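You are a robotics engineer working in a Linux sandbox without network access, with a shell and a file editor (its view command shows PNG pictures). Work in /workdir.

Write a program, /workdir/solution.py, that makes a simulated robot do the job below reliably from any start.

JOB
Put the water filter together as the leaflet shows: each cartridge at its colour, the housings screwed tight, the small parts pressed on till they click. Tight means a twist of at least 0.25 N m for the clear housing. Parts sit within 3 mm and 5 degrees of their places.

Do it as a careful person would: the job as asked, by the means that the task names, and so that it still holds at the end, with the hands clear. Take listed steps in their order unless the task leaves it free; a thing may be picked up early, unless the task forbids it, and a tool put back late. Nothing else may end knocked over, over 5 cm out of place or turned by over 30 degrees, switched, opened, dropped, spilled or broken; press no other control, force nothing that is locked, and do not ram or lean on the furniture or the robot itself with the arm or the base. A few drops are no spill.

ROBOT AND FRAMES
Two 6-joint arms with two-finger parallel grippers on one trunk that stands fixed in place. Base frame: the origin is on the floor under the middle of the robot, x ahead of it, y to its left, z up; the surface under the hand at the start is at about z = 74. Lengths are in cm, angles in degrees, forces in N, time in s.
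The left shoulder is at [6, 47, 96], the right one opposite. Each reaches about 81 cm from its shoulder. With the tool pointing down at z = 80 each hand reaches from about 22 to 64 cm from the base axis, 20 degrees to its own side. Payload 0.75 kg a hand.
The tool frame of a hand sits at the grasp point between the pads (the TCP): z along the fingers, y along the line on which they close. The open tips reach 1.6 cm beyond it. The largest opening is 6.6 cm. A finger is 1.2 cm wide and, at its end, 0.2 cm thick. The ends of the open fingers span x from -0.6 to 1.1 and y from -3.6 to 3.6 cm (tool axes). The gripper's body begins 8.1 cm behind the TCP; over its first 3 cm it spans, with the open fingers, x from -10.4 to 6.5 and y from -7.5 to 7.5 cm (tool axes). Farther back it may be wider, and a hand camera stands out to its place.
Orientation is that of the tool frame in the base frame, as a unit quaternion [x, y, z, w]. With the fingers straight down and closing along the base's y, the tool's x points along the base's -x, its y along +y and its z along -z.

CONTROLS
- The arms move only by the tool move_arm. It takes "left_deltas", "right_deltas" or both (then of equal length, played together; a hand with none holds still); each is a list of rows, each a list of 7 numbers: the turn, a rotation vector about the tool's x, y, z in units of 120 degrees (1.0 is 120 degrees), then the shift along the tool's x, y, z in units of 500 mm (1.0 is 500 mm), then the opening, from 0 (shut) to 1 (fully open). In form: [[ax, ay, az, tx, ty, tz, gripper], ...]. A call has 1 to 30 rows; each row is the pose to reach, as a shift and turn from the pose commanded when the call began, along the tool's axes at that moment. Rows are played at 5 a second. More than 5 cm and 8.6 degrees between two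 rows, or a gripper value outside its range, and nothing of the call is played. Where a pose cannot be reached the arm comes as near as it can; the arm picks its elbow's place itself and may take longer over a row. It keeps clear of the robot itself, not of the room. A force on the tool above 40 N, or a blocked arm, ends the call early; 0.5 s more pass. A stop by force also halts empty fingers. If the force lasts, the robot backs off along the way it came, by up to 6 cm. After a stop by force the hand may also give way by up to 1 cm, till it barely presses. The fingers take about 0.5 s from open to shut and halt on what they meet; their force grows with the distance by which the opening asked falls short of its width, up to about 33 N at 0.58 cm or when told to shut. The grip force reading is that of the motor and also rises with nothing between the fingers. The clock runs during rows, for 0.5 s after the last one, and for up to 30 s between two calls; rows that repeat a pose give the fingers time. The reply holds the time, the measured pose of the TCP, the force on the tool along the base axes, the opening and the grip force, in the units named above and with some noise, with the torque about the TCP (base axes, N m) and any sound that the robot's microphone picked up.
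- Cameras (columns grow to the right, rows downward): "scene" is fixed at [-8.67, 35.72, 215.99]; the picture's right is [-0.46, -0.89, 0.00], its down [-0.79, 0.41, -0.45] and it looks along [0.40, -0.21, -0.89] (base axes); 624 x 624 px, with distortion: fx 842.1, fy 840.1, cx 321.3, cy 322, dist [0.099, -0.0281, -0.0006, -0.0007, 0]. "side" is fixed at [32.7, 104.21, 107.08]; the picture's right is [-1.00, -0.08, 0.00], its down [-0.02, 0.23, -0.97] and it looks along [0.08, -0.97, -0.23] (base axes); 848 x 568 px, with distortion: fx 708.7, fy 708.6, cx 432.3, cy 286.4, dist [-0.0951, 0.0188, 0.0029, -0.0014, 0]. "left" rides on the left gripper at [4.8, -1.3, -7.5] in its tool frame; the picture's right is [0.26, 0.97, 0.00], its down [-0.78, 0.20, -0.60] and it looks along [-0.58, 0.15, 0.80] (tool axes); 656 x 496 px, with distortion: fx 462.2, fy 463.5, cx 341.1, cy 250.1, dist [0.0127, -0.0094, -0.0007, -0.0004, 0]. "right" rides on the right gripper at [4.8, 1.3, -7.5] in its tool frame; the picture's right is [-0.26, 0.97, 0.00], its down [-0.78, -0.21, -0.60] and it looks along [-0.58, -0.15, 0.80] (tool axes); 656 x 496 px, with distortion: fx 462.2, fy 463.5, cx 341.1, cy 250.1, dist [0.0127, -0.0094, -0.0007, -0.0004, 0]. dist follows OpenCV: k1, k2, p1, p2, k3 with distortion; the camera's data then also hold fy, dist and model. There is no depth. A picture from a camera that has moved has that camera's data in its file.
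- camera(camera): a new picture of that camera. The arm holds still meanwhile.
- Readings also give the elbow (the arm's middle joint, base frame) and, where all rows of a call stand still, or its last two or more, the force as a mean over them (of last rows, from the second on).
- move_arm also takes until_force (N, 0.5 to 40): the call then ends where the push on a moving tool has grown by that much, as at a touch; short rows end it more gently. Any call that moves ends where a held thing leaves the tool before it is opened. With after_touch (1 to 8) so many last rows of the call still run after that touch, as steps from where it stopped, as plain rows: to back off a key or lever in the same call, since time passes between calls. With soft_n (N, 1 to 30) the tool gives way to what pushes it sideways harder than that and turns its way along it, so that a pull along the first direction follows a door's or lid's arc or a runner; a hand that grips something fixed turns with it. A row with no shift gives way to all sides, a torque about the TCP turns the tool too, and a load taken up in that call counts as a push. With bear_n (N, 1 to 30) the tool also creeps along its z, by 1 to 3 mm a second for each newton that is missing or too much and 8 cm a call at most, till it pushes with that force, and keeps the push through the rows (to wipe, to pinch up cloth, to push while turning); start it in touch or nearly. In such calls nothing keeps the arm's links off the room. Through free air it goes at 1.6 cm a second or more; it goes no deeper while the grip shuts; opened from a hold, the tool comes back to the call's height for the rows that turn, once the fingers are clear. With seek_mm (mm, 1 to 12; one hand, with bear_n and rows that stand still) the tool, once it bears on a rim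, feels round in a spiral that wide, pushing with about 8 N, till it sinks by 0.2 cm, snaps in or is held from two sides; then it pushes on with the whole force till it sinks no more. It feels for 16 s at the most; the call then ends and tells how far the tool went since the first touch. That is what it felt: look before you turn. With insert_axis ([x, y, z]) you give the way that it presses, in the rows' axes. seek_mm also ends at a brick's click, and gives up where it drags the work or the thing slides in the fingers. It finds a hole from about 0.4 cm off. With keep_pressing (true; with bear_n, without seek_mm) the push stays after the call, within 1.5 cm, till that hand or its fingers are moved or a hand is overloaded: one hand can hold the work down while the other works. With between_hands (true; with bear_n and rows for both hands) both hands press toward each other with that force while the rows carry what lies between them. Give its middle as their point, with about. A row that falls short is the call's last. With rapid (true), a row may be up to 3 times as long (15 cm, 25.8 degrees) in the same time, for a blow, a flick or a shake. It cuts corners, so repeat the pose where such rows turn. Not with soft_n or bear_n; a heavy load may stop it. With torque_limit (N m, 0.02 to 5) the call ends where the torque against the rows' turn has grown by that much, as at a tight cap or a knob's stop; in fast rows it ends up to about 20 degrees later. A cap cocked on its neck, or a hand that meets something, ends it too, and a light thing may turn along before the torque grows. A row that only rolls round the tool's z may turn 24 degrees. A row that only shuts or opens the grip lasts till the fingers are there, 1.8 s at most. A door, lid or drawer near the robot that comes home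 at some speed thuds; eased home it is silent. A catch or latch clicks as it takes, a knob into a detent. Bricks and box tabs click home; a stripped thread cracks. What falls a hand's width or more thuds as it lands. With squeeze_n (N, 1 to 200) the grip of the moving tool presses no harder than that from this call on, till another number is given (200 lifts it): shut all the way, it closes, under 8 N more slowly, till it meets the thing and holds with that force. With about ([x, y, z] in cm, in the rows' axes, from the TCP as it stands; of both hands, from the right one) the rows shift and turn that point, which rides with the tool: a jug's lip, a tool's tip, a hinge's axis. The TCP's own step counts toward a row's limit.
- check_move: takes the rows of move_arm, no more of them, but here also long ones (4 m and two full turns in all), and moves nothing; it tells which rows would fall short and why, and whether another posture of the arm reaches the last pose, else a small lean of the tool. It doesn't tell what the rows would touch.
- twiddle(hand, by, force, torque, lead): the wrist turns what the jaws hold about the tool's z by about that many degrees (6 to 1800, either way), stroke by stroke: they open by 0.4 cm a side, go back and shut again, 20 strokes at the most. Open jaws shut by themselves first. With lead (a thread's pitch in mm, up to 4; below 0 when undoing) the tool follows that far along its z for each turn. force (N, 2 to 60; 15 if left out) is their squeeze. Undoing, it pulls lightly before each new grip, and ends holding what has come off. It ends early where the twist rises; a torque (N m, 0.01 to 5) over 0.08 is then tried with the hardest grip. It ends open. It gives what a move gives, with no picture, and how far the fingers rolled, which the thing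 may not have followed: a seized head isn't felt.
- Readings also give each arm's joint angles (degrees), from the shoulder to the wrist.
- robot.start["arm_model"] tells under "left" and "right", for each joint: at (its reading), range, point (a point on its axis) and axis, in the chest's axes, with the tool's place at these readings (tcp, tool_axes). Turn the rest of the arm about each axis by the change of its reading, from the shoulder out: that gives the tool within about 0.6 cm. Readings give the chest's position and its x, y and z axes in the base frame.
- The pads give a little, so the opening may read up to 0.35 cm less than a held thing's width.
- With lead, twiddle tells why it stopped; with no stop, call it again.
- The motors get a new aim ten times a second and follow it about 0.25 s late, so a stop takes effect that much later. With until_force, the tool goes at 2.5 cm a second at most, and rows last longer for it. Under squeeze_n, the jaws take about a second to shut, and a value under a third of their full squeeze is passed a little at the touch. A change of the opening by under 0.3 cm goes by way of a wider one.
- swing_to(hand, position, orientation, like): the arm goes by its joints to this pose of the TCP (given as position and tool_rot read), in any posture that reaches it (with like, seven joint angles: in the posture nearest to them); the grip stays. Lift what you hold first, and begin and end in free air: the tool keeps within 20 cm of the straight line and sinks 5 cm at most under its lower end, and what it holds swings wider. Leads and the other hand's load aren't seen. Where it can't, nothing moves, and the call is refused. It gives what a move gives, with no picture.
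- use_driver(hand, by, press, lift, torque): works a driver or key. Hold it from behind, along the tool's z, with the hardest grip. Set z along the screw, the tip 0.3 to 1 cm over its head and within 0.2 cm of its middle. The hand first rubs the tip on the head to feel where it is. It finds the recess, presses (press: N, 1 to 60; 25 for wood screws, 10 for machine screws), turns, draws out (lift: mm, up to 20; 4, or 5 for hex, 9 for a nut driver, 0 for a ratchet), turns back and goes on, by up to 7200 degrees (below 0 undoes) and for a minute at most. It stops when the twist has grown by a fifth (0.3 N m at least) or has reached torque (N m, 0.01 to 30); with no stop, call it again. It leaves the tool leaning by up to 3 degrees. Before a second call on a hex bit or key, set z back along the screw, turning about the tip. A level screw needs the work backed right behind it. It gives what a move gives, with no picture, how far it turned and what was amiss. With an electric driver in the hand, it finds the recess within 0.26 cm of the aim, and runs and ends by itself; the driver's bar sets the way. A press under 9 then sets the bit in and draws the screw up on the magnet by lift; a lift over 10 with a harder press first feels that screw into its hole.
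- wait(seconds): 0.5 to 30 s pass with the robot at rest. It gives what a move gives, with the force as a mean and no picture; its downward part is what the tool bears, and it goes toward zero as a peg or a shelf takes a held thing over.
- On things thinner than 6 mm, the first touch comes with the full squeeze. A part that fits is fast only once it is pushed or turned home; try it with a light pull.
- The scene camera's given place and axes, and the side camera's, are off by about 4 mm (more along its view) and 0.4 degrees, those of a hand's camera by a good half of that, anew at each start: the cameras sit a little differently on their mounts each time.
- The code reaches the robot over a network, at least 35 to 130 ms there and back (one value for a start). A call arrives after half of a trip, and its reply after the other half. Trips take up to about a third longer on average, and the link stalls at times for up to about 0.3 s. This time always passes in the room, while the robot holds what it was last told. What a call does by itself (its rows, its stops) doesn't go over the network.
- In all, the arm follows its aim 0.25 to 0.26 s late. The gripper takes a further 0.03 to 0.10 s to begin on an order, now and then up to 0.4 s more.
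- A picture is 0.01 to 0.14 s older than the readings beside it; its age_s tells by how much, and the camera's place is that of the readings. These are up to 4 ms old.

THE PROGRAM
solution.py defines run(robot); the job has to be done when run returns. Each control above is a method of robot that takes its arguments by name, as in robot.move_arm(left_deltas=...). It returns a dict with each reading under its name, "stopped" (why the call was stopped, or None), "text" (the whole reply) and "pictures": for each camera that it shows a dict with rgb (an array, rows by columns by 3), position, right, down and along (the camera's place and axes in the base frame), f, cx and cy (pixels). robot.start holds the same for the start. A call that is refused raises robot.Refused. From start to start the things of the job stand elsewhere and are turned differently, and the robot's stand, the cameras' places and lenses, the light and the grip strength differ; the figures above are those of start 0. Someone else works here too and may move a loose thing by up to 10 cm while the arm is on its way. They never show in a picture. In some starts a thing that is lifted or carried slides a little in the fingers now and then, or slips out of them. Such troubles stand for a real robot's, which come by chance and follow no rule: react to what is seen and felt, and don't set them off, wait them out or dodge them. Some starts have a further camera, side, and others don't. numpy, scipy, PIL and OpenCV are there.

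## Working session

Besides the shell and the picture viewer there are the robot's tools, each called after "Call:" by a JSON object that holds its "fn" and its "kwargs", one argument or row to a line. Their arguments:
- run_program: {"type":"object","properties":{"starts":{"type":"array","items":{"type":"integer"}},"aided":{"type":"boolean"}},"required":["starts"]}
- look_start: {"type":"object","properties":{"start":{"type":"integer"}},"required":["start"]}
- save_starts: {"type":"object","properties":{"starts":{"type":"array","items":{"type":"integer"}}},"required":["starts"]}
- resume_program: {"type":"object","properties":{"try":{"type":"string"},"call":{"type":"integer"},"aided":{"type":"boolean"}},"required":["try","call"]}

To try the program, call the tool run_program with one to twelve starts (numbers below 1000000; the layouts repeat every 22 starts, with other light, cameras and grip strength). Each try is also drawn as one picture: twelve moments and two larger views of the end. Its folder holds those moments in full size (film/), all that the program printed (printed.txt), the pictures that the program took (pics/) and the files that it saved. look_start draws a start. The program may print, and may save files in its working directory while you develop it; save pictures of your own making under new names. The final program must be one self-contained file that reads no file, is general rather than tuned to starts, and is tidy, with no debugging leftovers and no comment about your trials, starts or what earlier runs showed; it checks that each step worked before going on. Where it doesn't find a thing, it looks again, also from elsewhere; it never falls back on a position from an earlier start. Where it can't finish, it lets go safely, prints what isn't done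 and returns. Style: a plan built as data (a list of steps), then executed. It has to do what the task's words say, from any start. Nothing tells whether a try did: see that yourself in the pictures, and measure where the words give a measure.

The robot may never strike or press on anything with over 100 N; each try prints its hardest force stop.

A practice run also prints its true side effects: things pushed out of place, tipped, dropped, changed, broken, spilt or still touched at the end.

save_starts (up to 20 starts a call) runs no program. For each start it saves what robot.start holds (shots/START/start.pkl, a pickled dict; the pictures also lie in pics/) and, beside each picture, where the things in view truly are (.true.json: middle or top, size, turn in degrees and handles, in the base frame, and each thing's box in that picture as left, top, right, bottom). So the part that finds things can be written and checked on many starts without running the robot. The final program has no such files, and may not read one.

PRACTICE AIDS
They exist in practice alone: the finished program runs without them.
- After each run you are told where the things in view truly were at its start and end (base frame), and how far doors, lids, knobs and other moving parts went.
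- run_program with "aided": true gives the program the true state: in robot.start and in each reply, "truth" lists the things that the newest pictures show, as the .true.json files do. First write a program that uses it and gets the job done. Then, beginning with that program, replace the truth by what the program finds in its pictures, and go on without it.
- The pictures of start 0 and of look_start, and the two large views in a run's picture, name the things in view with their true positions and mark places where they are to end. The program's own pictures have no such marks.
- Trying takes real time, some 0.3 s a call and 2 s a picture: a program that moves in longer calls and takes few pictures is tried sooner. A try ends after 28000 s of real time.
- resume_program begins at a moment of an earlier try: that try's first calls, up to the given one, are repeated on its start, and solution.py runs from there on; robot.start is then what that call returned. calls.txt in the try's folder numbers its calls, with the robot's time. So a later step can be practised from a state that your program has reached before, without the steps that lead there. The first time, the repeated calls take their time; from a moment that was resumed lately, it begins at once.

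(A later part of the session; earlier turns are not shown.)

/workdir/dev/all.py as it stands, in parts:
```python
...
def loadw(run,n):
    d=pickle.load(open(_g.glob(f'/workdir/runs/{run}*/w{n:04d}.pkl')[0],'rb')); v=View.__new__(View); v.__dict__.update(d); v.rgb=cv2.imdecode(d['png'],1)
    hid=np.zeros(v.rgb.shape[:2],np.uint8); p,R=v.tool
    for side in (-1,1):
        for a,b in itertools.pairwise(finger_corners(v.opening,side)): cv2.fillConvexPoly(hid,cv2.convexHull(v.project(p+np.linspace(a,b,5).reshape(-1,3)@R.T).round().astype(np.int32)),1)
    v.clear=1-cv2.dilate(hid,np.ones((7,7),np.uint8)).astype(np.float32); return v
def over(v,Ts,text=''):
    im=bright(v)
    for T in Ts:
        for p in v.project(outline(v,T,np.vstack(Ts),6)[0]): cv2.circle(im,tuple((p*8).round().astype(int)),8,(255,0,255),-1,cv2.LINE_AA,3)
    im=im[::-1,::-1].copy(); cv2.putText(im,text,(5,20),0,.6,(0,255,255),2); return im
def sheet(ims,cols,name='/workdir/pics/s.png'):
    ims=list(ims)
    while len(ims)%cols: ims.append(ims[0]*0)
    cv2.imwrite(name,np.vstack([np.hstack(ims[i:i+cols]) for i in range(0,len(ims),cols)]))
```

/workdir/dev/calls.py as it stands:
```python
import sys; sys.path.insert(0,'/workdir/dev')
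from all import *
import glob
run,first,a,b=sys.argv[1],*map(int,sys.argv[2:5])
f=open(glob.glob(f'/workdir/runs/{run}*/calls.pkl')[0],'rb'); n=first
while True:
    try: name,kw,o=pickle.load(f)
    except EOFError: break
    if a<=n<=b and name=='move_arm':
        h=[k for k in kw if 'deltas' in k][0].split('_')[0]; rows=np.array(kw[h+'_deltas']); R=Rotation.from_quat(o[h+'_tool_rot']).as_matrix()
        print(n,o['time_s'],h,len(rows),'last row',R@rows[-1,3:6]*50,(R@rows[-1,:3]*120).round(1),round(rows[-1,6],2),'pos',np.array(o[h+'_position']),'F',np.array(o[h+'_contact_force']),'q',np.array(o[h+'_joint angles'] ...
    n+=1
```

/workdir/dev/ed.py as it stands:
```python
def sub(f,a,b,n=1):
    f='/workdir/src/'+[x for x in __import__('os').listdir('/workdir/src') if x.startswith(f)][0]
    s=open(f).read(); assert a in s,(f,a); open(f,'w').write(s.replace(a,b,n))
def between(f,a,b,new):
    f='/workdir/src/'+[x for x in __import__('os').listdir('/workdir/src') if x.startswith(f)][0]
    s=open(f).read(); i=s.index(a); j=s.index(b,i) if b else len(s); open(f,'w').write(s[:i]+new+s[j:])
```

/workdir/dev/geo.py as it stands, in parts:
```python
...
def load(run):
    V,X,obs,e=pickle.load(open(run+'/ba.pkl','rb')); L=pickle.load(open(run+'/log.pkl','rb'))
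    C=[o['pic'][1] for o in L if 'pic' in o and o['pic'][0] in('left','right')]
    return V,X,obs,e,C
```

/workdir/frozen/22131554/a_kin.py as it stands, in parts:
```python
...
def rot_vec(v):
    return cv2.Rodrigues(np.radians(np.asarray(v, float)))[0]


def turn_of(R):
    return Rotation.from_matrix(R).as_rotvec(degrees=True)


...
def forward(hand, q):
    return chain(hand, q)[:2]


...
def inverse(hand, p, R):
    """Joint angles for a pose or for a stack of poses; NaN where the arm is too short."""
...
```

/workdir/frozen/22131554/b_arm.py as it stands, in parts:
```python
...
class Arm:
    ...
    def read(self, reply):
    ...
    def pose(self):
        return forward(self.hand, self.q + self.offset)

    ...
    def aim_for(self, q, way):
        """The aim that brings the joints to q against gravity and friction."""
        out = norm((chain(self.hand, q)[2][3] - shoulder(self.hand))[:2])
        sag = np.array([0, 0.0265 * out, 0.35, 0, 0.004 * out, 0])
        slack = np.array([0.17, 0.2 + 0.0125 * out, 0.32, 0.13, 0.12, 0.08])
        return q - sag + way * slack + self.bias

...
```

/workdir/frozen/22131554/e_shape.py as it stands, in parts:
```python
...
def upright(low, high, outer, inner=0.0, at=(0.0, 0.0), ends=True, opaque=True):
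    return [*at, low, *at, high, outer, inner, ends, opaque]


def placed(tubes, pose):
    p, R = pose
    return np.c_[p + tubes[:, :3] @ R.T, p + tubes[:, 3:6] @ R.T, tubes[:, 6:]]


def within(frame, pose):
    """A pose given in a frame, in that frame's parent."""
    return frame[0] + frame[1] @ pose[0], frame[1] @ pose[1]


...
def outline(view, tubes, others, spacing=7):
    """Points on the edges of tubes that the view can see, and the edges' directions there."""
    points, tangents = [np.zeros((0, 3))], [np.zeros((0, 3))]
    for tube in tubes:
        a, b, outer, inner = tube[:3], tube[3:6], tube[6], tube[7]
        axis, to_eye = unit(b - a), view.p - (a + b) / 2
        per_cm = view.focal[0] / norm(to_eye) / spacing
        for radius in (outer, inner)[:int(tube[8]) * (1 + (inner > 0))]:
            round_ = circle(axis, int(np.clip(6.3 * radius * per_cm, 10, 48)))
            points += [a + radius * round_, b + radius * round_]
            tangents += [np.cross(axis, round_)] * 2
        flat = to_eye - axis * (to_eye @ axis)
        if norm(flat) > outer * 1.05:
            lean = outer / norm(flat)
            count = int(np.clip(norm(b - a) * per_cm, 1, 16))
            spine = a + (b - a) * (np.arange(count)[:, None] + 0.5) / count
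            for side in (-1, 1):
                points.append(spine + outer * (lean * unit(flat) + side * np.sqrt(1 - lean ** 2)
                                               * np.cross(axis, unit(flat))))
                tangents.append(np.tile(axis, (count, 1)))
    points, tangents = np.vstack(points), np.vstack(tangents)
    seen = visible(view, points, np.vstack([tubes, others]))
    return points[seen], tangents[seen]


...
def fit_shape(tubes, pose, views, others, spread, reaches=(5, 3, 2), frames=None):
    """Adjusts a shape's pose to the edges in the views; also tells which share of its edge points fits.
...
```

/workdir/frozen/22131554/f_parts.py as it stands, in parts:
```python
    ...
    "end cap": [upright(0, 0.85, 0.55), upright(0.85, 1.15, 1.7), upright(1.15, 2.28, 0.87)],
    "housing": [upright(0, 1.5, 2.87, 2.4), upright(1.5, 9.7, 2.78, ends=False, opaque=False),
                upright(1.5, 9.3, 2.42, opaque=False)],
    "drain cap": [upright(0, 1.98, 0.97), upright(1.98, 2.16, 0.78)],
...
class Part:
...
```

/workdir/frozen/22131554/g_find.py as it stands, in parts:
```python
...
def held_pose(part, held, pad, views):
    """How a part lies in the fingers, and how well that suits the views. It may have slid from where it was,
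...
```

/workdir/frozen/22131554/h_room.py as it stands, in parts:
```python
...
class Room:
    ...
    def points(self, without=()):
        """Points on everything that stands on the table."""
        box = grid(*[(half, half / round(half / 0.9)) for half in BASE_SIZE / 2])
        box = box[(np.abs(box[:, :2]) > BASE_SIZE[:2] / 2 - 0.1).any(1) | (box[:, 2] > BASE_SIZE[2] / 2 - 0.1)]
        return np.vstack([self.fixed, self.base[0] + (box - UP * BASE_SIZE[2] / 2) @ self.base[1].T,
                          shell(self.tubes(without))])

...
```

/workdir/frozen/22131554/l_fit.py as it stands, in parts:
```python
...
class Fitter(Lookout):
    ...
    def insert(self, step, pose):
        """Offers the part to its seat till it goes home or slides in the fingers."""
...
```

View /workdir/pics/s.png

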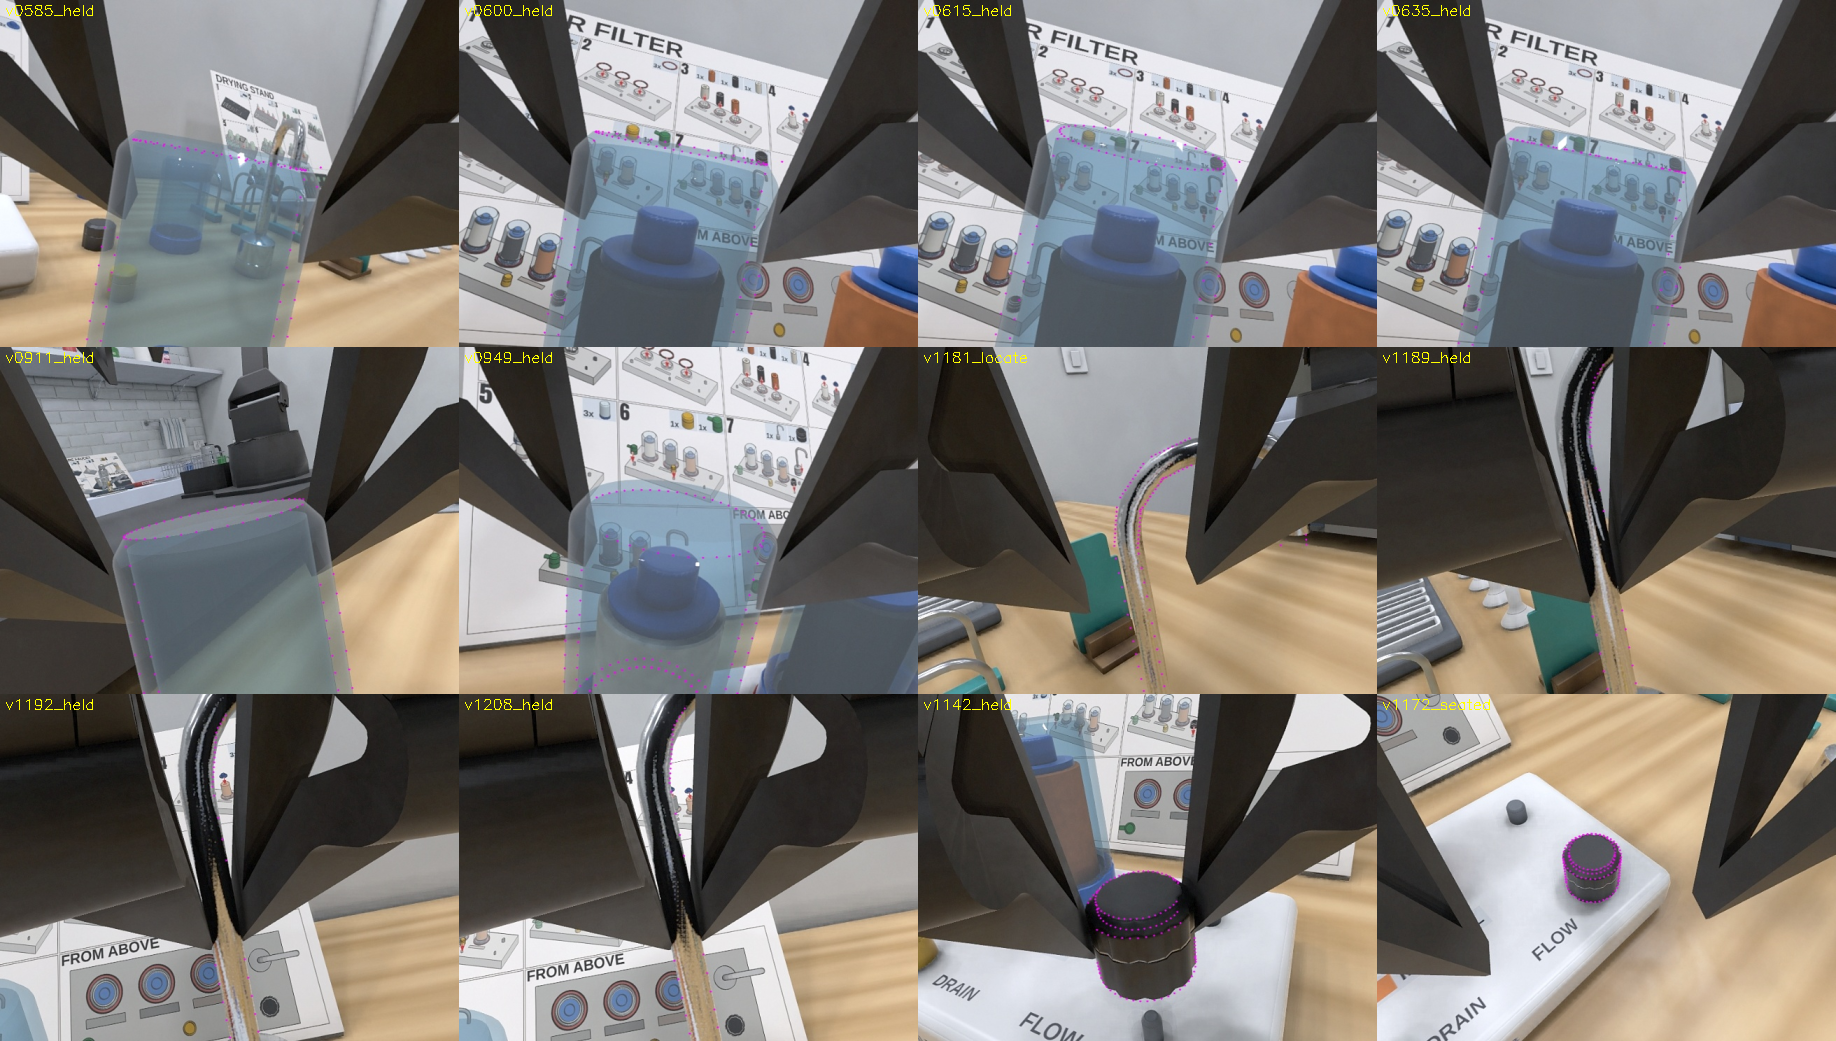

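```bash
cd /workdir; sed -i "s/,\*\[l\[:150\] for l in o\['text'\].split('\\\\n') if 'joints allow' in l\])/)/" dev/calls.py; python dev/calls.py 027 468 739 757;  python dev/calls.py 027 468 1027 1041; python - <<'E'
import pickle
f=open('/workdir/runs/027_start1/calls.pkl','rb'); n=468
while True:
    name,kw,o=pickle.load(f)
    if n in(877,913): print(o['text'])
    n+=1
    if n>913: break
E
```

```text
739 1023.2 left 11 last row [ 1.39 -0.11 -0.04] [  1.   -3.8 -57.5] 0.0 pos [59.84  2.14 87.05] F [-6.4  3.6  1.5] q [ 34.  59.   0.  41.  32.  47. -49.]  
740 1023.9 left 1 last row [ 0.05 -0.34  1.5 ] [-1.9 -1.   1. ] 0.0 pos [59.88  2.12 87.04] F [-0.5  2.8  3.9] q [ 33.  59.   0.  41.  32.  47. -50.]  
741 1024.9 left 1 last row [0. 0. 0.] [0. 0. 0.] 1.0 pos [59.95  2.18 86.5 ] F [ 1.9 -1.3 -0.9] q [ 33.  59.   0.  42.  33.  45. -51.]  
742 1027.6 left 11 last row [ 0.01 -1.22 -1.39] [-0.2  5.1 56.4] 1.0 pos [59.16  1.36 86.85] F [-5.5  5.1  1.4] q [ 46.  60.   0.  39. -29.  49.  49.]  
743 1029.1 left 1 last row [0. 0. 0.] [0. 0. 0.] 0.0 pos [59.34  1.6  86.85] F [-5.   6.2  1.6] q [ 46.  60.   0.  39. -29.  49.  49.]  
744 1030.3 left 11 last row [ 1.04  0.93 -0.09] [  1.6  -2.8 -57.5] 0.0 pos [59.31  1.73 86.98] F [-0.7  2.9 -4. ] q [ 44.  55.   0.  47. -22.  40.  36.]  stopped in row 4 (left hand): the torque
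745 1031.0 left 1 last row [0.64 0.37 0.55] [-0.7 -0.3 -0.2] 0.0 pos [59.31  1.72 86.98] F [-2.7  1.4 -5. ] q [ 44.  55.   0.  47. -22.  40.  36.]  
746 1032.0 left 1 last row [0. 0. 0.] [0. 0. 0.] 1.0 pos [59.76  2.04 87.26] F [-3.6  3.3  0. ] q [ 44.  55.   0.  47. -22.  40.  37.]  
747 1033.2 left 3 last row [-0.18 -0.26 -1.11] [ 0.4  1.3 10.6] 1.0 pos [59.78  1.78 86.83] F [-5.2  6.8  0.5] q [ 46.  61.   0.  36. -28.  50.  49.]  
748 1034.6 left 1 last row [0. 0. 0.] [0. 0. 0.] 0.0 pos [59.68  1.58 86.81] F [-0.8  2.7  0.3] q [ 46.  61.   0.  36. -28.  50.  50.]  
749 1035.5 left 12 last row [ 0.84  1.13 -0.14] [  1.2  -4.4 -57.4] 0.0 pos [59.68  1.58 86.84] F [-3.3  4.5 -0.7] q [ 46.  60.   0.  38. -28.  49.  49.]  stopped in row 2 (left hand): the torque
750 1036.3 left 1 last row [0.61 0.34 0.52] [-0.7 -0.1 -0.3] 0.0 pos [59.7   1.58 86.85] F [-7.5  5.4 -2.5] q [ 46.  60.   0.  37. -27.  49.  49.]  
751 1037.2 left 1 last row [0. 0. 0.] [0. 0. 0.] 1.0 pos [60.2   1.95 86.96] F [ 1.8 -1.8  0.5] q [ 45.  61.   0.  36. -28.  49.  49.]  
752 1038.2 left 2 last row [-0.47 -0.15  0.87] [ 1.1 -0.8 -0.7] 1.0 pos [59.88  1.9  86.8 ] F [ 6.6 -6.7 -1.2] q [ 46.  60.   0.  38. -28.  49.  49.]  
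753 1039.6 left 1 last row [0. 0. 0.] [0. 0. 0.] 0.0 pos [59.63  1.57 86.84] F [ 8.9 -7.4 -0.8] q [ 46.  60.   0.  39. -29.  48.  49.]  
754 1040.8 left 3 last row [ 0.17  0.46 -0.49] [  0.  -0. -11.] 0.0 pos [59.48  1.71 86.94] F [ 5.4 -6.7  0.2] q [ 44.  55.   0.  48. -21.  38.  35.]  
755 1041.5 left 1 last row [ 0.22 -0.19 -0.26] [-0.8 -0.2  0.4] 0.0 pos [59.5   1.72 86.93] F [-2.5 -1.2  2.3] q [ 44.  55.   0.  48. -20.  38.  35.]  
756 1042.5 left 1 last row [0. 0. 0.] [0. 0. 0.] 1.0 pos [59.96  2.11 87.02] F [-0.9  0.5 -1. ] q [ 43.  55.   0.  48. -20.  38.  35.]  
757 1044.0 left 5 last row [-2.17  1.25  3.81] [-0.8 -0.7 -0. ] 1.0 pos [57.84  3.38 90.  ] F [ 5.9 -5.6 -1.5] q [ 44.  46.   0.  59. -22.  35.  37.]  
1027 1535.6 left 1 last row [0. 0. 0.] [0. 0. 0.] 0.0 pos [59.47 10.34 86.84] F [-4.6  4.4 -0.9] q [ 41.  49.   0.  56. -27.  50.  54.]  
1028 1537.5 left 15 last row [ 0.97  0.6  -0.23] [  2.3  -3.5 -78.4] 0.0 pos [59.6  10.62 87.06] F [ 1.8 -0.6 -3.5] q [35. 44.  0. 66. -6. 34. 12.]  stopped in row 7 (left hand): the torque
1029 1538.2 left 1 last row [0.33 0.05 0.12] [-0.3 -0.1  0.1] 0.0 pos [59.62 10.6  87.04] F [-6.4  3.8 -0.3] q [35. 44.  0. 66. -6. 36. 13.]  
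1030 1539.2 left 1 last row [0. 0. 0.] [0. 0. 0.] 1.0 pos [59.67 10.64 87.09] F [-2.8  1.3  0.8] q [35. 44.  0. 66. -6. 36. 13.]  
1031 1540.9 left 6 last row [-0.08 -0.43 -1.02] [ 0.5  1.7 26.8] 1.0 pos [59.79 10.35 86.48] F [-4.   4.3  0. ] q [ 40.  50.   0.  55. -27.  50.  54.]  
1032 1542.4 left 1 last row [0. 0. 0.] [0. 0. 0.] 0.0 pos [59.81 10.34 86.49] F [-0.7  0.2  1.7] q [ 40.  50.   0.  54. -27.  51.  54.]  
1033 1543.5 left 15 last row [ 0.64  0.91 -0.26] [  1.3  -3.2 -78.4] 0.0 pos [59.79 10.37 86.53] F [-0.9  2.9 -4.8] q [ 40.  49.   0.  57. -24.  47.  49.]  stopped in row 3 (left hand): the torque
1034 1544.2 left 1 last row [0.29 0.06 0.14] [-0.3 -0.   0.1] 0.0 pos [59.82 10.37 86.51] F [-7.   6.4 -2.9] q [ 40.  49.   0.  56. -24.  48.  49.]  
1035 1545.6 left 1 last row [0. 0. 0.] [0. 0. 0.] 1.0 pos [59.86 10.38 86.54] F [-3.5  2.3 -0.5] q [ 40.  49.   0.  56. -24.  48.  49.]  
1036 1546.5 left 2 last row [-0.39 -0.16  1.07] [ 0.2 -0.9  3.4] 1.0 pos [59.75 10.5  86.85] F [-1.2  0.4 -0.9] q [ 40.  49.   0.  56. -27.  50.  54.]  
1037 1548.0 left 1 last row [0. 0. 0.] [0. 0. 0.] 0.0 pos [59.64 10.43 86.9 ] F [ 1.7 -0.4 -0.3] q [ 40.  49.   0.  56. -27.  50.  54.]  
1038 1549.6 left 4 last row [ 0.09  0.38 -0.46] [ -0.1   0.  -11.3] 0.0 pos [59.93 10.39 86.91] F [ 9.2 -7.2  0.4] q [ 38.  47.   0.  61. -20.  42.  41.]  
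1039 1550.3 left 1 last row [ 0.52 -0.23 -0.25] [-0.9  0.   2.1] 0.0 pos [59.92 10.39 86.91] F [-4.8  3.5 -0.3] q [ 38.  47.   0.  60. -20.  43.  41.]  
1040 1551.3 left 1 last row [0. 0. 0.] [0. 0. 0.] 1.0 pos [60.01 10.36 87.01] F [-4.7  3.2 -0.8] q [ 38.  47.   0.  60. -20.  43.  41.]  
1041 1553.0 left 6 last row [-2.25  0.22  4.11] [-0.  -0.   0.3] 1.0 pos [58.23 10.7  90.05] F [ 4.6 -4.1 -0.4] q [ 39.  42.   0.  64. -21.  45.  42.]  
time_s: 1265.9
left_position: [8.26, 19.35, 100.75]
left_tool_rot: [0.668, 0.743, -0.018, 0.013]
left_contact_force: [0.0, -0.1, -0.8]
left_torque: [0.01, -0.01, 0.0]
left_opening: 6.61
left_finger_force: 0.0
left_joint angles: [85.0, -16.0, 0.0, 117.1, 0.5, 76.5, 0.9]
left_elbow: [5.89, 49.61, 126.38]
right_position: [59.03, -5.29, 87.13]
right_tool_rot: [-0.353, 0.863, 0.1, 0.349]
right_contact_force: [0.1, -0.5, -3.1]
right_torque: [-0.24, -0.18, -0.46]
right_opening: 5.45
right_finger_force: 32.3
right_joint angles: [38.2, 46.5, 0.0, 63.9, 0.1, 27.1, -6.4]
right_elbow: [26.48, -30.95, 112.3]
right joints allow a turn about the tool's z of: [180.0, -160.0]
chest position: [-0.0, -0.0, 96.01]
chest axes: [[1.0, 0.0, -0.0001], [0.0, 1.0, 0.0], [0.0001, 0.0, 1.0]]
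stopped in row 9 (right hand): the torque grew by the amount asked; the commanded pose is now the measured one
time_s: 1319.2
left_position: [8.27, 19.35, 100.75]
left_tool_rot: [0.668, 0.743, -0.018, 0.013]
left_contact_force: [0.1, 0.0, 0.8]
left_torque: [0.0, -0.01, 0.02]
left_opening: 6.61
left_finger_force: 0.0
left_joint angles: [85.0, -16.0, 0.0, 117.1, 0.5, 76.5, 0.9]
left_elbow: [5.89, 49.61, 126.38]
right_position: [30.83, 4.14, 82.03]
right_tool_rot: [0.885, -0.299, -0.335, -0.121]
right_contact_force: [-2.7, -6.6, 6.0]
right_torque: [-0.1, -0.07, -0.03]
right_opening: 5.42
right_finger_force: 33.0
right_joint angles: [50.6, 54.4, 0.0, 58.5, 43.8, 73.7, -107.6]
right_elbow: [23.82, -25.46, 108.7]
right joints allow a turn about the tool's z of: [280.0, -60.0]
chest position: [-0.02, -0.01, 96.01]
chest axes: [[1.0, 0.0, 0.0001], [0.0, 1.0, 0.0001], [-0.0001, -0.0001, 1.0]]
```

```bash
cd /workdir; export OMP_NUM_THREADS=1 OPENBLAS_NUM_THREADS=1; cat > /tmp/t2.py <<'E'
import sys; sys.path.insert(0,'/workdir/dev')
from all import *
def calls(run,skip):
    f=open(f'/workdir/runs/{run}/calls.pkl','rb'); out=[]
    while True:
        try: out.append(pickle.load(f))
        except EOFError: return out[skip:]
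C=calls('025_start1',0)[:469]+calls('027_start1',1)
rb=types.SimpleNamespace(start=C[0][2]); arms={h:Arm(rb,h) for h in HANDS}; seg={h:[[]] for h in HANDS}
for n,(name,kw,o) in enumerate(C):
    if name=='swing_to':
        a=arms[kw['hand']]; a.read(o); a.aim=inverse(a.hand,np.array(kw['position']),Rotation.from_quat(kw['orientation']).as_matrix())
    if name=='move_arm':
        h=[k for k in kw if 'deltas' in k][0].split('_')[0]; a=arms[h]; rows=np.array(kw[h+'_deltas']); q0=a.q; a.read(o)
        if o['stopped']:
            a.aim=a.q.copy(); seg[h].append([]); print('stop',n,h,a.q,'sag',a.q-a.aim_for(a.q,0)); continue
        p,R=forward(h,a.aim); p,R=p+R@rows[-1,3:6]*50,R@rot_vec(rows[-1,:3]*120); a.aim=inverse(h,p,R)
        if len(rows)>7 and a.pose[0][2]>88 and len(rows)<30:
            exp=a.aim_for(a.q,0); pe,Re=forward(h,exp)
            seg[h][-1].append(np.r_[n,a.q,exp-a.aim,pe-p,turn_of(Re@R.T),R.T@(pe-p)])
for h in HANDS:
    for s in seg[h]:
        if len(s)>2:
            s=np.array(s); print(h,s[0,0],s[-1,0],len(s),'\n joint',s[:,7:13].mean(0),s[:,7:13].std(0),'\n cart',s[:,13:19].mean(0),s[:,13:19].std(0),'\n tool',s[:,19:].mean(0),s[:,19:].std(0))
E
python /tmp/t2.py
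```

```text
stop 278 left [-30.99  51.35  61.84 -11.8   34.74  -3.2 ] sag [0.   1.45 0.35 0.   0.22 0.  ]
stop 744 left [-44.28  55.    47.43  22.1   39.66 -35.6 ] sag [0.   1.52 0.35 0.   0.23 0.  ]
stop 749 left [-45.99  60.08  37.54  27.9   48.95 -49.4 ] sag [0.   1.56 0.35 0.   0.23 0.  ]
stop 877 right [38.18 46.44 63.95  0.1  27.15 -6.4 ] sag [0.   1.43 0.35 0.   0.22 0.  ]
stop 882 right [ 30.05  56.25  42.42  34.19  56.34 -67.8 ] sag [0.   1.54 0.35 0.   0.23 0.  ]
stop 1028 left [-35.15  43.55  66.54   5.61  34.54 -12.  ] sag [0.   1.41 0.35 0.   0.21 0.  ]
stop 1033 left [-39.48  48.62  57.34  24.    46.76 -48.6 ] sag [0.   1.47 0.35 0.   0.22 0.  ]
stop 1218 right [ 38.87  41.12  82.54 -44.4   27.25  64.7 ] sag [0.   1.3  0.35 0.   0.2  0.  ]
left 5.0 103.0 9 
 joint [-0.02  0.08 -0.34  0.09  0.1  -0.01] [0.2  0.72 0.48 0.39 0.39 0.32] 
 cart [ 0.03 -0.1   0.15 -0.02 -0.   -0.06] [0.15 0.17 0.46 0.5  0.41 0.32] 
 tool [-0.1  -0.05 -0.1 ] [0.21 0.21 0.43]
left 282.0 676.0 21 
 joint [-1.06 -1.67  0.39  0.66 -0.54 -1.2 ] [0.54 1.07 0.82 0.53 0.63 0.7 ] 
 cart [-0.45 -0.7   1.7  -1.36 -1.51 -0.14] [0.18 0.16 1.05 0.48 0.61 0.17] 
 tool [-1.08 -0.77 -1.35] [0.76 0.17 0.75]
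left 760.0 1015.0 12 
 joint [-0.4  -1.93  0.31  0.46 -0.34 -0.81] [0.4  0.94 0.68 0.43 0.43 0.49] 
 cart [-0.02 -0.26  1.89 -1.23 -1.71  0.26] [0.25 0.17 1.01 0.51 0.5  0.18] 
 tool [-0.9  -0.21 -1.69] [0.49 0.17 0.89]
right 25.0 859.0 32 
 joint [ 0.13 -0.55 -0.17 -0.33 -0.05 -0.08] [0.28 0.89 0.79 0.35 0.43 0.93] 
 cart [ 0.05  0.15  0.79  0.12 -0.65  0.24] [0.34 0.22 0.97 0.36 0.89 0.61] 
 tool [-0.63  0.13 -0.53] [0.81 0.16 0.61]
right 891.0 1190.0 7 
 joint [ 0.19 -1.9   0.08 -0.47 -0.56 -0.09] [0.71 0.55 1.2  0.78 0.54 0.96] 
 cart [ 0.35 -0.01  1.56  1.42 -2.07  0.53] [0.42 0.22 1.   0.42 0.46 0.21] 
 tool [-0.66 -0.18 -1.37] [0.73 0.38 0.86]
```

```bash
cd /workdir; export OMP_NUM_THREADS=1 OPENBLAS_NUM_THREADS=1; cat > /tmp/t3.py <<'E'
import sys; sys.path.insert(0,'/workdir/dev')
from all import *
ims=[]
T=np.array([upright(0, 1.5, 2.87, 2.4), upright(1.5, 9.2, 2.78, ends=False, opaque=False), upright(9.2,9.7,2.3,opaque=False)],float)
for run,a,b,c,p in (('027',574,578,585,[33.39,-19.01,74.05]),('027',768,772,779,[55.24,-33.42,74.12]),('027',924,928,935,[31.18,3.09,74.1])):
    va,vb,vc=loadw(run,a),loadw(run,b),loadw(run,c)
    pose,s=fit_shape(SHAPES['housing'][:2],(np.array(p),np.eye(3)),[va,vb],NOTHING,[.3,.3,.05,.01,.01,.01],(6,4,3,2)); print(pose[0],s)
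    ims+=[over(va,[placed(T,pose)]),over(vb,[placed(T,pose)]),over(vc,[placed(placed(T,vc.held),vc.tool)])]
sheet(ims,3)
E
python /tmp/t3.py
```

```text
[ 33.38 -19.    74.04] 0.7001070976257324
[ 55.22 -33.4   74.15] 0.6801431775093079
[31.21  3.08 74.09] 0.6996467113494873
```

View /workdir/pics/s.png

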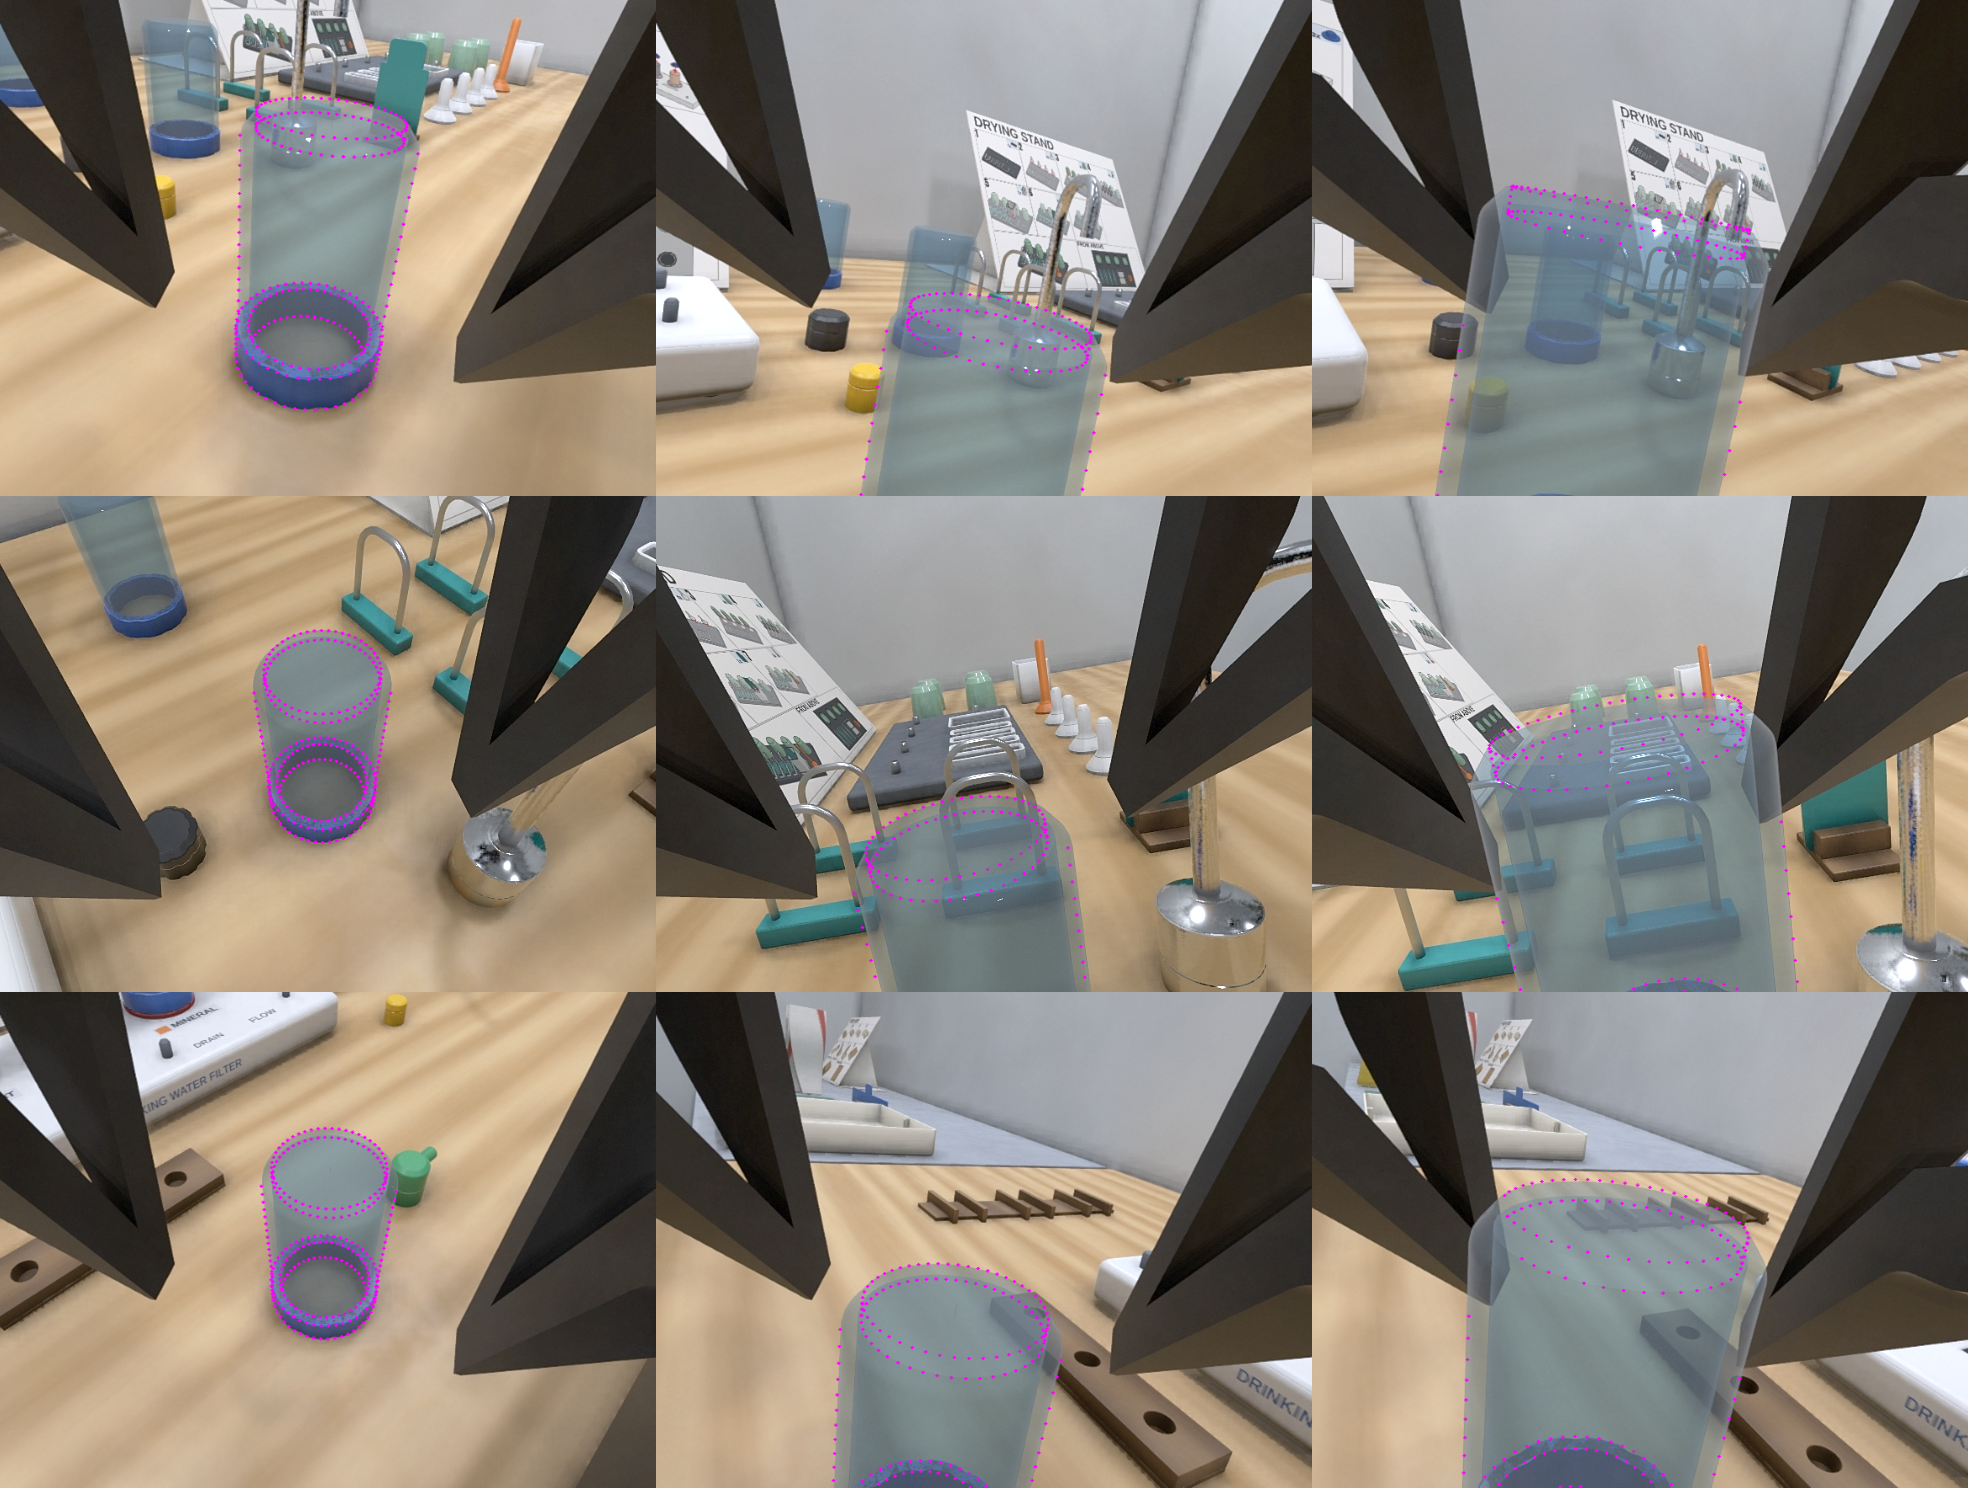

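```bash
cd /workdir; export OMP_NUM_THREADS=1 OPENBLAS_NUM_THREADS=1; python - <<'E'
import sys; sys.path.insert(0,'/workdir/dev')
from ed import *
sub('e','''            points += [a + radius * round_, b + radius * round_]
            tangents += [np.cross(axis, round_)] * 2
''','''            if not tube[9]:  # of a clear tube only the contour of the top shows
                round_ = round_[(round_ @ (view.p - b) > radius) != (axis @ (view.p - b) > 0)]
            for end in (a, b) if tube[9] else (b,):
                points.append(end + radius * round_)
                tangents.append(np.cross(axis, round_))
''')
sub('f','''upright(1.5, 9.7, 2.78, ends=False, opaque=False),
                upright(1.5, 9.3, 2.42, opaque=False)],''','''upright(1.5, 9.25, 2.78, ends=False, opaque=False),
                upright(1.5, 9.3, 2.42, opaque=False), upright(9.5, 9.7, 2.32, opaque=False)],''')
E
cat > /tmp/t3.py <<'E'
import sys; sys.path.insert(0,'/workdir/dev')
from all import *
part=Part('housing','clear'); pad=np.array([.3,0,.6]); ims=[]
for ns in ((585,588,600,603,615,618,620,623,635),(779,782,793),(907,911),(935,938,949)):
    held=loadw('027',ns[0]).held
    for n in ns:
        v=loadw('027',n); q,s=held_pose(part,held,pad,[v])
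        st=fit_shape(part.shape,ORIGIN,[v],NOTHING,[.15,.15,.15,.01,.01,.01],(10,6,4,3,2),[within(v.tool,held)])
        fr=fit_shape(part.shape,ORIGIN,[v],NOTHING,[.15,.15,.15,3,3,.01],(10,6,4,3,2),[within(v.tool,held)])
        print(n,round(s,2),q[0]-held[0],turn_of(q[1]@held[1].T),'steady',st[0][0],round(st[1],2),'free',held[1]@fr[0][0],held[1]@turn_of(fr[0][1]),round(fr[1],2))
        if n in(585,615,635,779,907,949): ims.append(over(v,[placed(placed(part.shape,q),v.tool)],str(n)))
sheet(ims,3)
E
python /tmp/t3.py; cat dev/fd.py dev/pl.py
```

```text
585 0.51 [0.01 0.04 0.01] [-0.  0.  0.] steady [ 0.03  0.02 -0.01] 0.51 free [ 0.02 -0.04 -0.04] [ 0.47  0.37 -0.51] 0.48
588 0.52 [ 0.06  0.03 -0.01] [-0.  0.  0.] steady [-0.    0.06 -0.04] 0.52 free [ 0.06  0.05 -0.  ] [-0.18 -0.32  0.2 ] 0.54
600 0.51 [ 0.05  0.03 -0.04] [-0.  0.  0.] steady [-0.01  0.07 -0.01] 0.51 free [0.   0.09 0.04] [-0.25 -0.31  0.28] 0.53
603 0.59 [ 0.05  0.12 -0.02] [-0.37  0.45  0.42] steady [-0.01  0.09 -0.01] 0.47 free [ 0.05  0.12 -0.01] [-0.41  0.38  0.46] 0.52
615 0.49 [-0.17  0.05 -0.  ] [-0.48  4.89  0.59] steady [-0.03  0.11  0.13] 0.39 free [-0.07  0.02 -0.08] [ 0.19 -0.87 -0.22] 0.4
618 0.59 [ 0.48  0.06 -0.62] [-0.09  5.52  0.11] steady [-0.03  0.11  0.06] 0.38 free [ 0.16  0.07 -0.26] [-0.11  1.81  0.14] 0.4
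620 0.52 [ 0.12  0.1  -0.34] [-0.28  2.09  0.32] steady [-0.04  0.13  0.06] 0.37 free [ 0.03  0.03 -0.1 ] [ 0.14 -0.43 -0.16] 0.38
623 0.6 [-0.31  0.09  0.24] [-1.05  1.03  1.17] steady [-0.05  0.13  0.04] 0.41 free [ 0.03  0.05 -0.05] [ 0.05 -1.26 -0.07] 0.44
635 0.56 [-0.27 -0.01  0.21] [-0.15  3.12  0.18] steady [-0.07  0.18  0.09] 0.4 free [-0.04  0.1  -0.05] [-0.54 -2.13  0.57] 0.47
779 0.48 [0.03 0.02 0.07] [-0.  0.  0.] steady [ 0.03 -0.02 -0.07] 0.48 free [0.04 0.09 0.05] [-0.64 -0.25  0.55] 0.53
782 0.62 [0.07 0.1  0.01] [-0.6   0.07  0.57] steady [ 0.01 -0.   -0.06] 0.5 free [0.02 0.1  0.06] [-0.64 -0.56  0.56] 0.59
793 0.51 [ 0.07 -0.02  0.06] [-0. -0.  0.] steady [-0.02  0.01 -0.1 ] 0.51 free [0.08 0.03 0.06] [-0.33 -0.18  0.29] 0.58
907 0.37 [ 0.06 -0.02  0.01] [-0.  0.  0.] steady [-0.03 -0.02 -0.05] 0.37 free [ 0.06 -0.02  0.01] [ 0.    0.05 -0.  ] 0.38
911 0.5 [ 0.05 -0.03  0.04] [ 0.  0. -0.] steady [-0.   -0.03 -0.06] 0.5 free [ 0.05 -0.04  0.03] [ 0.03  0.21 -0.04] 0.5
935 0.55 [0.01 0.01 0.04] [ 0.  0. -0.] steady [ 0.01 -0.01 -0.04] 0.55 free [ 0.01 -0.03  0.03] [ 0.32 -0.43 -0.21] 0.63
938 0.57 [-0.    0.01  0.05] [ 0.  0. -0.] steady [ 0.01 -0.03 -0.04] 0.57 free [0.   0.   0.04] [-0.19 -0.42  0.13] 0.54
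949 0.48 [0.06 0.02 0.01] [ 0. -0. -0.] steady [ 0.02  0.04 -0.04] 0.48 free [0.06 0.02 0.  ] [-0.05 -0.12  0.03] 0.48
from geomfit import *
NAME={'red seal':('seal','red'),'sediment cartridge':('cartridge','white'),'carbon cartridge':('cartridge','black'),'mineral cartridge':('cartridge','orange'),'blue end cap':('end cap','blue'),'clear housing':('housing','clear'),'swan neck spout':('spout','chrome'),'flow knob':('knob','black'),'green inlet elbow':('elbow','green')}
def scenes():
    for r in RUNS+['/workdir/runs/013_start4']:
        D=pickle.load(open(r+'/D.pkl','rb')); yield r[-8:],View(D[0][1]),D[0][3]
if __name__=='__main__':
  for name,v,truth in scenes():
    t0=time.time(); v.white=white_of([v]); g=find_base(v); pose,q=fit_base(g,[v],NOTHING,1.8); b=[t for t in truth if 'base' in t['name']][0]
    top=v.sample(v.tones,v.project(pose[0]+grid((15,1),(6,1),(0,1))@pose[1].T))
    print(name,'base',pose[0]-b['centre'],round(wrap(bearing(pose[1][:,0])-b['yaw']),1),round(q,2),np.median(top,0),round(time.time()-t0,1))
    v.p=v.p+(np.r_[b['centre'][:2],77.6]-pose[0])*[1,1,0]
    spots=table_spots(.35); spots=spots[np.minimum(norm((spots-shoulder('left'))[:,:2]),norm((spots-shoulder('right'))[:,:2]))<80]
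    spots=spots[(np.abs((spots-pose[0])@pose[1])[:,:2]-BASE_SIZE[:2]/2).max(1)>.5]
    for k in dict.fromkeys(PARTS):
        t0=time.time(); part=Part(*k); S=sightings(part,v,NOTHING,spots); T=[t for t in truth if NAME.get(t['name'])==k]; o=''; last=[]
        for s,p in S[:40]:
            if any(norm(p[0]-l)<3 for l in last): continue
            last.append(p[0])
            d=min([norm(p[0][:2]+(p[1][:2,0]*2.3 if k[0]=='spout' else 0)-t['centre'][:2]) for t in T]+[99])
            o+=f' {s:.2f}'+(f'(ok{d:.1f})' if d<1.5 else f'@{p[0][0]:.0f},{p[0][1]:.0f}')
            if len(last)>=PARTS.count(k)+2: break
        print('   ',part.name.ljust(17),f'{time.time()-t0:.1f}s',o)
import sys; sys.path.insert(0,'/workdir/dev')
from all import *
import all as A
ARMS=[Arm.__new__(Arm) for h in HANDS]
for a,h in zip(ARMS,HANDS): a.hand=h; a.offset=np.zeros(6); a.opening=6.6; a.q=inverse(h,*parked(h))
def mount(h):
    s=-1 if h=='left' else 1; R=np.array([[-.26*s,.97,0],[-.78,-.21*s,-.6],[-.58,-.15*s,.8]]).T; u,_,vt=np.linalg.svd(R); return np.array([4.8,1.3*s,-7.5]),u@vt
def dry(room,verbose=True):
    for _ in range(5):
        far=too_far(room.base)
        if far.max()<=(1.5 if _==0 else .5): break
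        pull=choose_pull(ARMS,room); print('  far',far,pull and (pull[0].hand,pull[2],[p.name for p in room.loose() if Fitter.blocks(None,p,pull)]))
        if not pull: break
        room.base=pull[3][-1]
    plan=make_plan(room,('white','black','orange')); e=shut_in(ARMS,room,plan); plan=e+[s for s in plan if s not in e]; o=''
    for step in plan:
        t0=time.time(); o+=f' | {step.kind[:4]}'
        for hop in range(8):
            j=choose_journey(ARMS,room,[p for p in room.loose() if (p.kind,p.colour)==(step.kind,step.colour)],step); p=j.part
            o+=f" {'' if j.step else 'ASIDE:'+p.kind}{j.arm.hand[0].upper()}{j.hold.tilt}:{j.cost:.0f}"
            if j.cost==np.inf: break
            a=j.arm
            try:
                V=viewpoints(a,mount(a.hand),skin(placed(p.shape,p.pose)),room,room.tubes([p]),1)
                a.q=V[0]; route(a,a.solve(*j.grasp(4)),room.points(),room.floor,NOTHING)
                g=j.grasp(); held=relative(g,p.pose); p.pose=None; a.q=a.solve(g[0]+UP*j.rise,g[1])
                pose,final=j.next_stop(held,True)
                t=tool_for((pose[0]+UP*(rise_from(p.kind) if final else LIFT),pose[1]),held)
                route(a,a.solve(*t),room.points(),room.floor,placed(p.shape,held))
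                if final:
                    p.step,p.seat=step,room.seat(step); t=tool_for(pose,held); a.q=a.solve(t[0]-4*t[1][:,2],t[1])
                    V=viewpoints(a,mount(a.hand),skin(placed(p.shape,pose)),room,room.tubes([p]),2); route(a,V[0],room.points(),room.floor,NOTHING)
                    if p.kind=='housing':
                        r=turning_range(ARMS,room,(pose[0],np.eye(3)),room.points()); o+=f' turn {r[0].hand[0]}{r[1].tilt}/{r[2]-r[3]}'; p.seat=(p.seat[0]-UP,p.seat[1])
                    break
                p.pose=pose
            except Trouble as t: o+=f' !{t}'; p.step,p.seat,p.pose=step,room.seat(step),None; break
        if time.time()-t0>12: o+=f' ({time.time()-t0:.0f}s)'
    print(o,flush=True)
if __name__=='__main__':
    for s in sys.argv[1:]:
        room=pickle.load(open(f'/tmp/room_{s}.pkl','rb')); t0=time.time(); print(s)
        for p in room.parts: p.step=None
        room.fixed=np.vstack([room.fixed,PLATFORM]); dry(room); print('  ',round(time.time()-t0))
```

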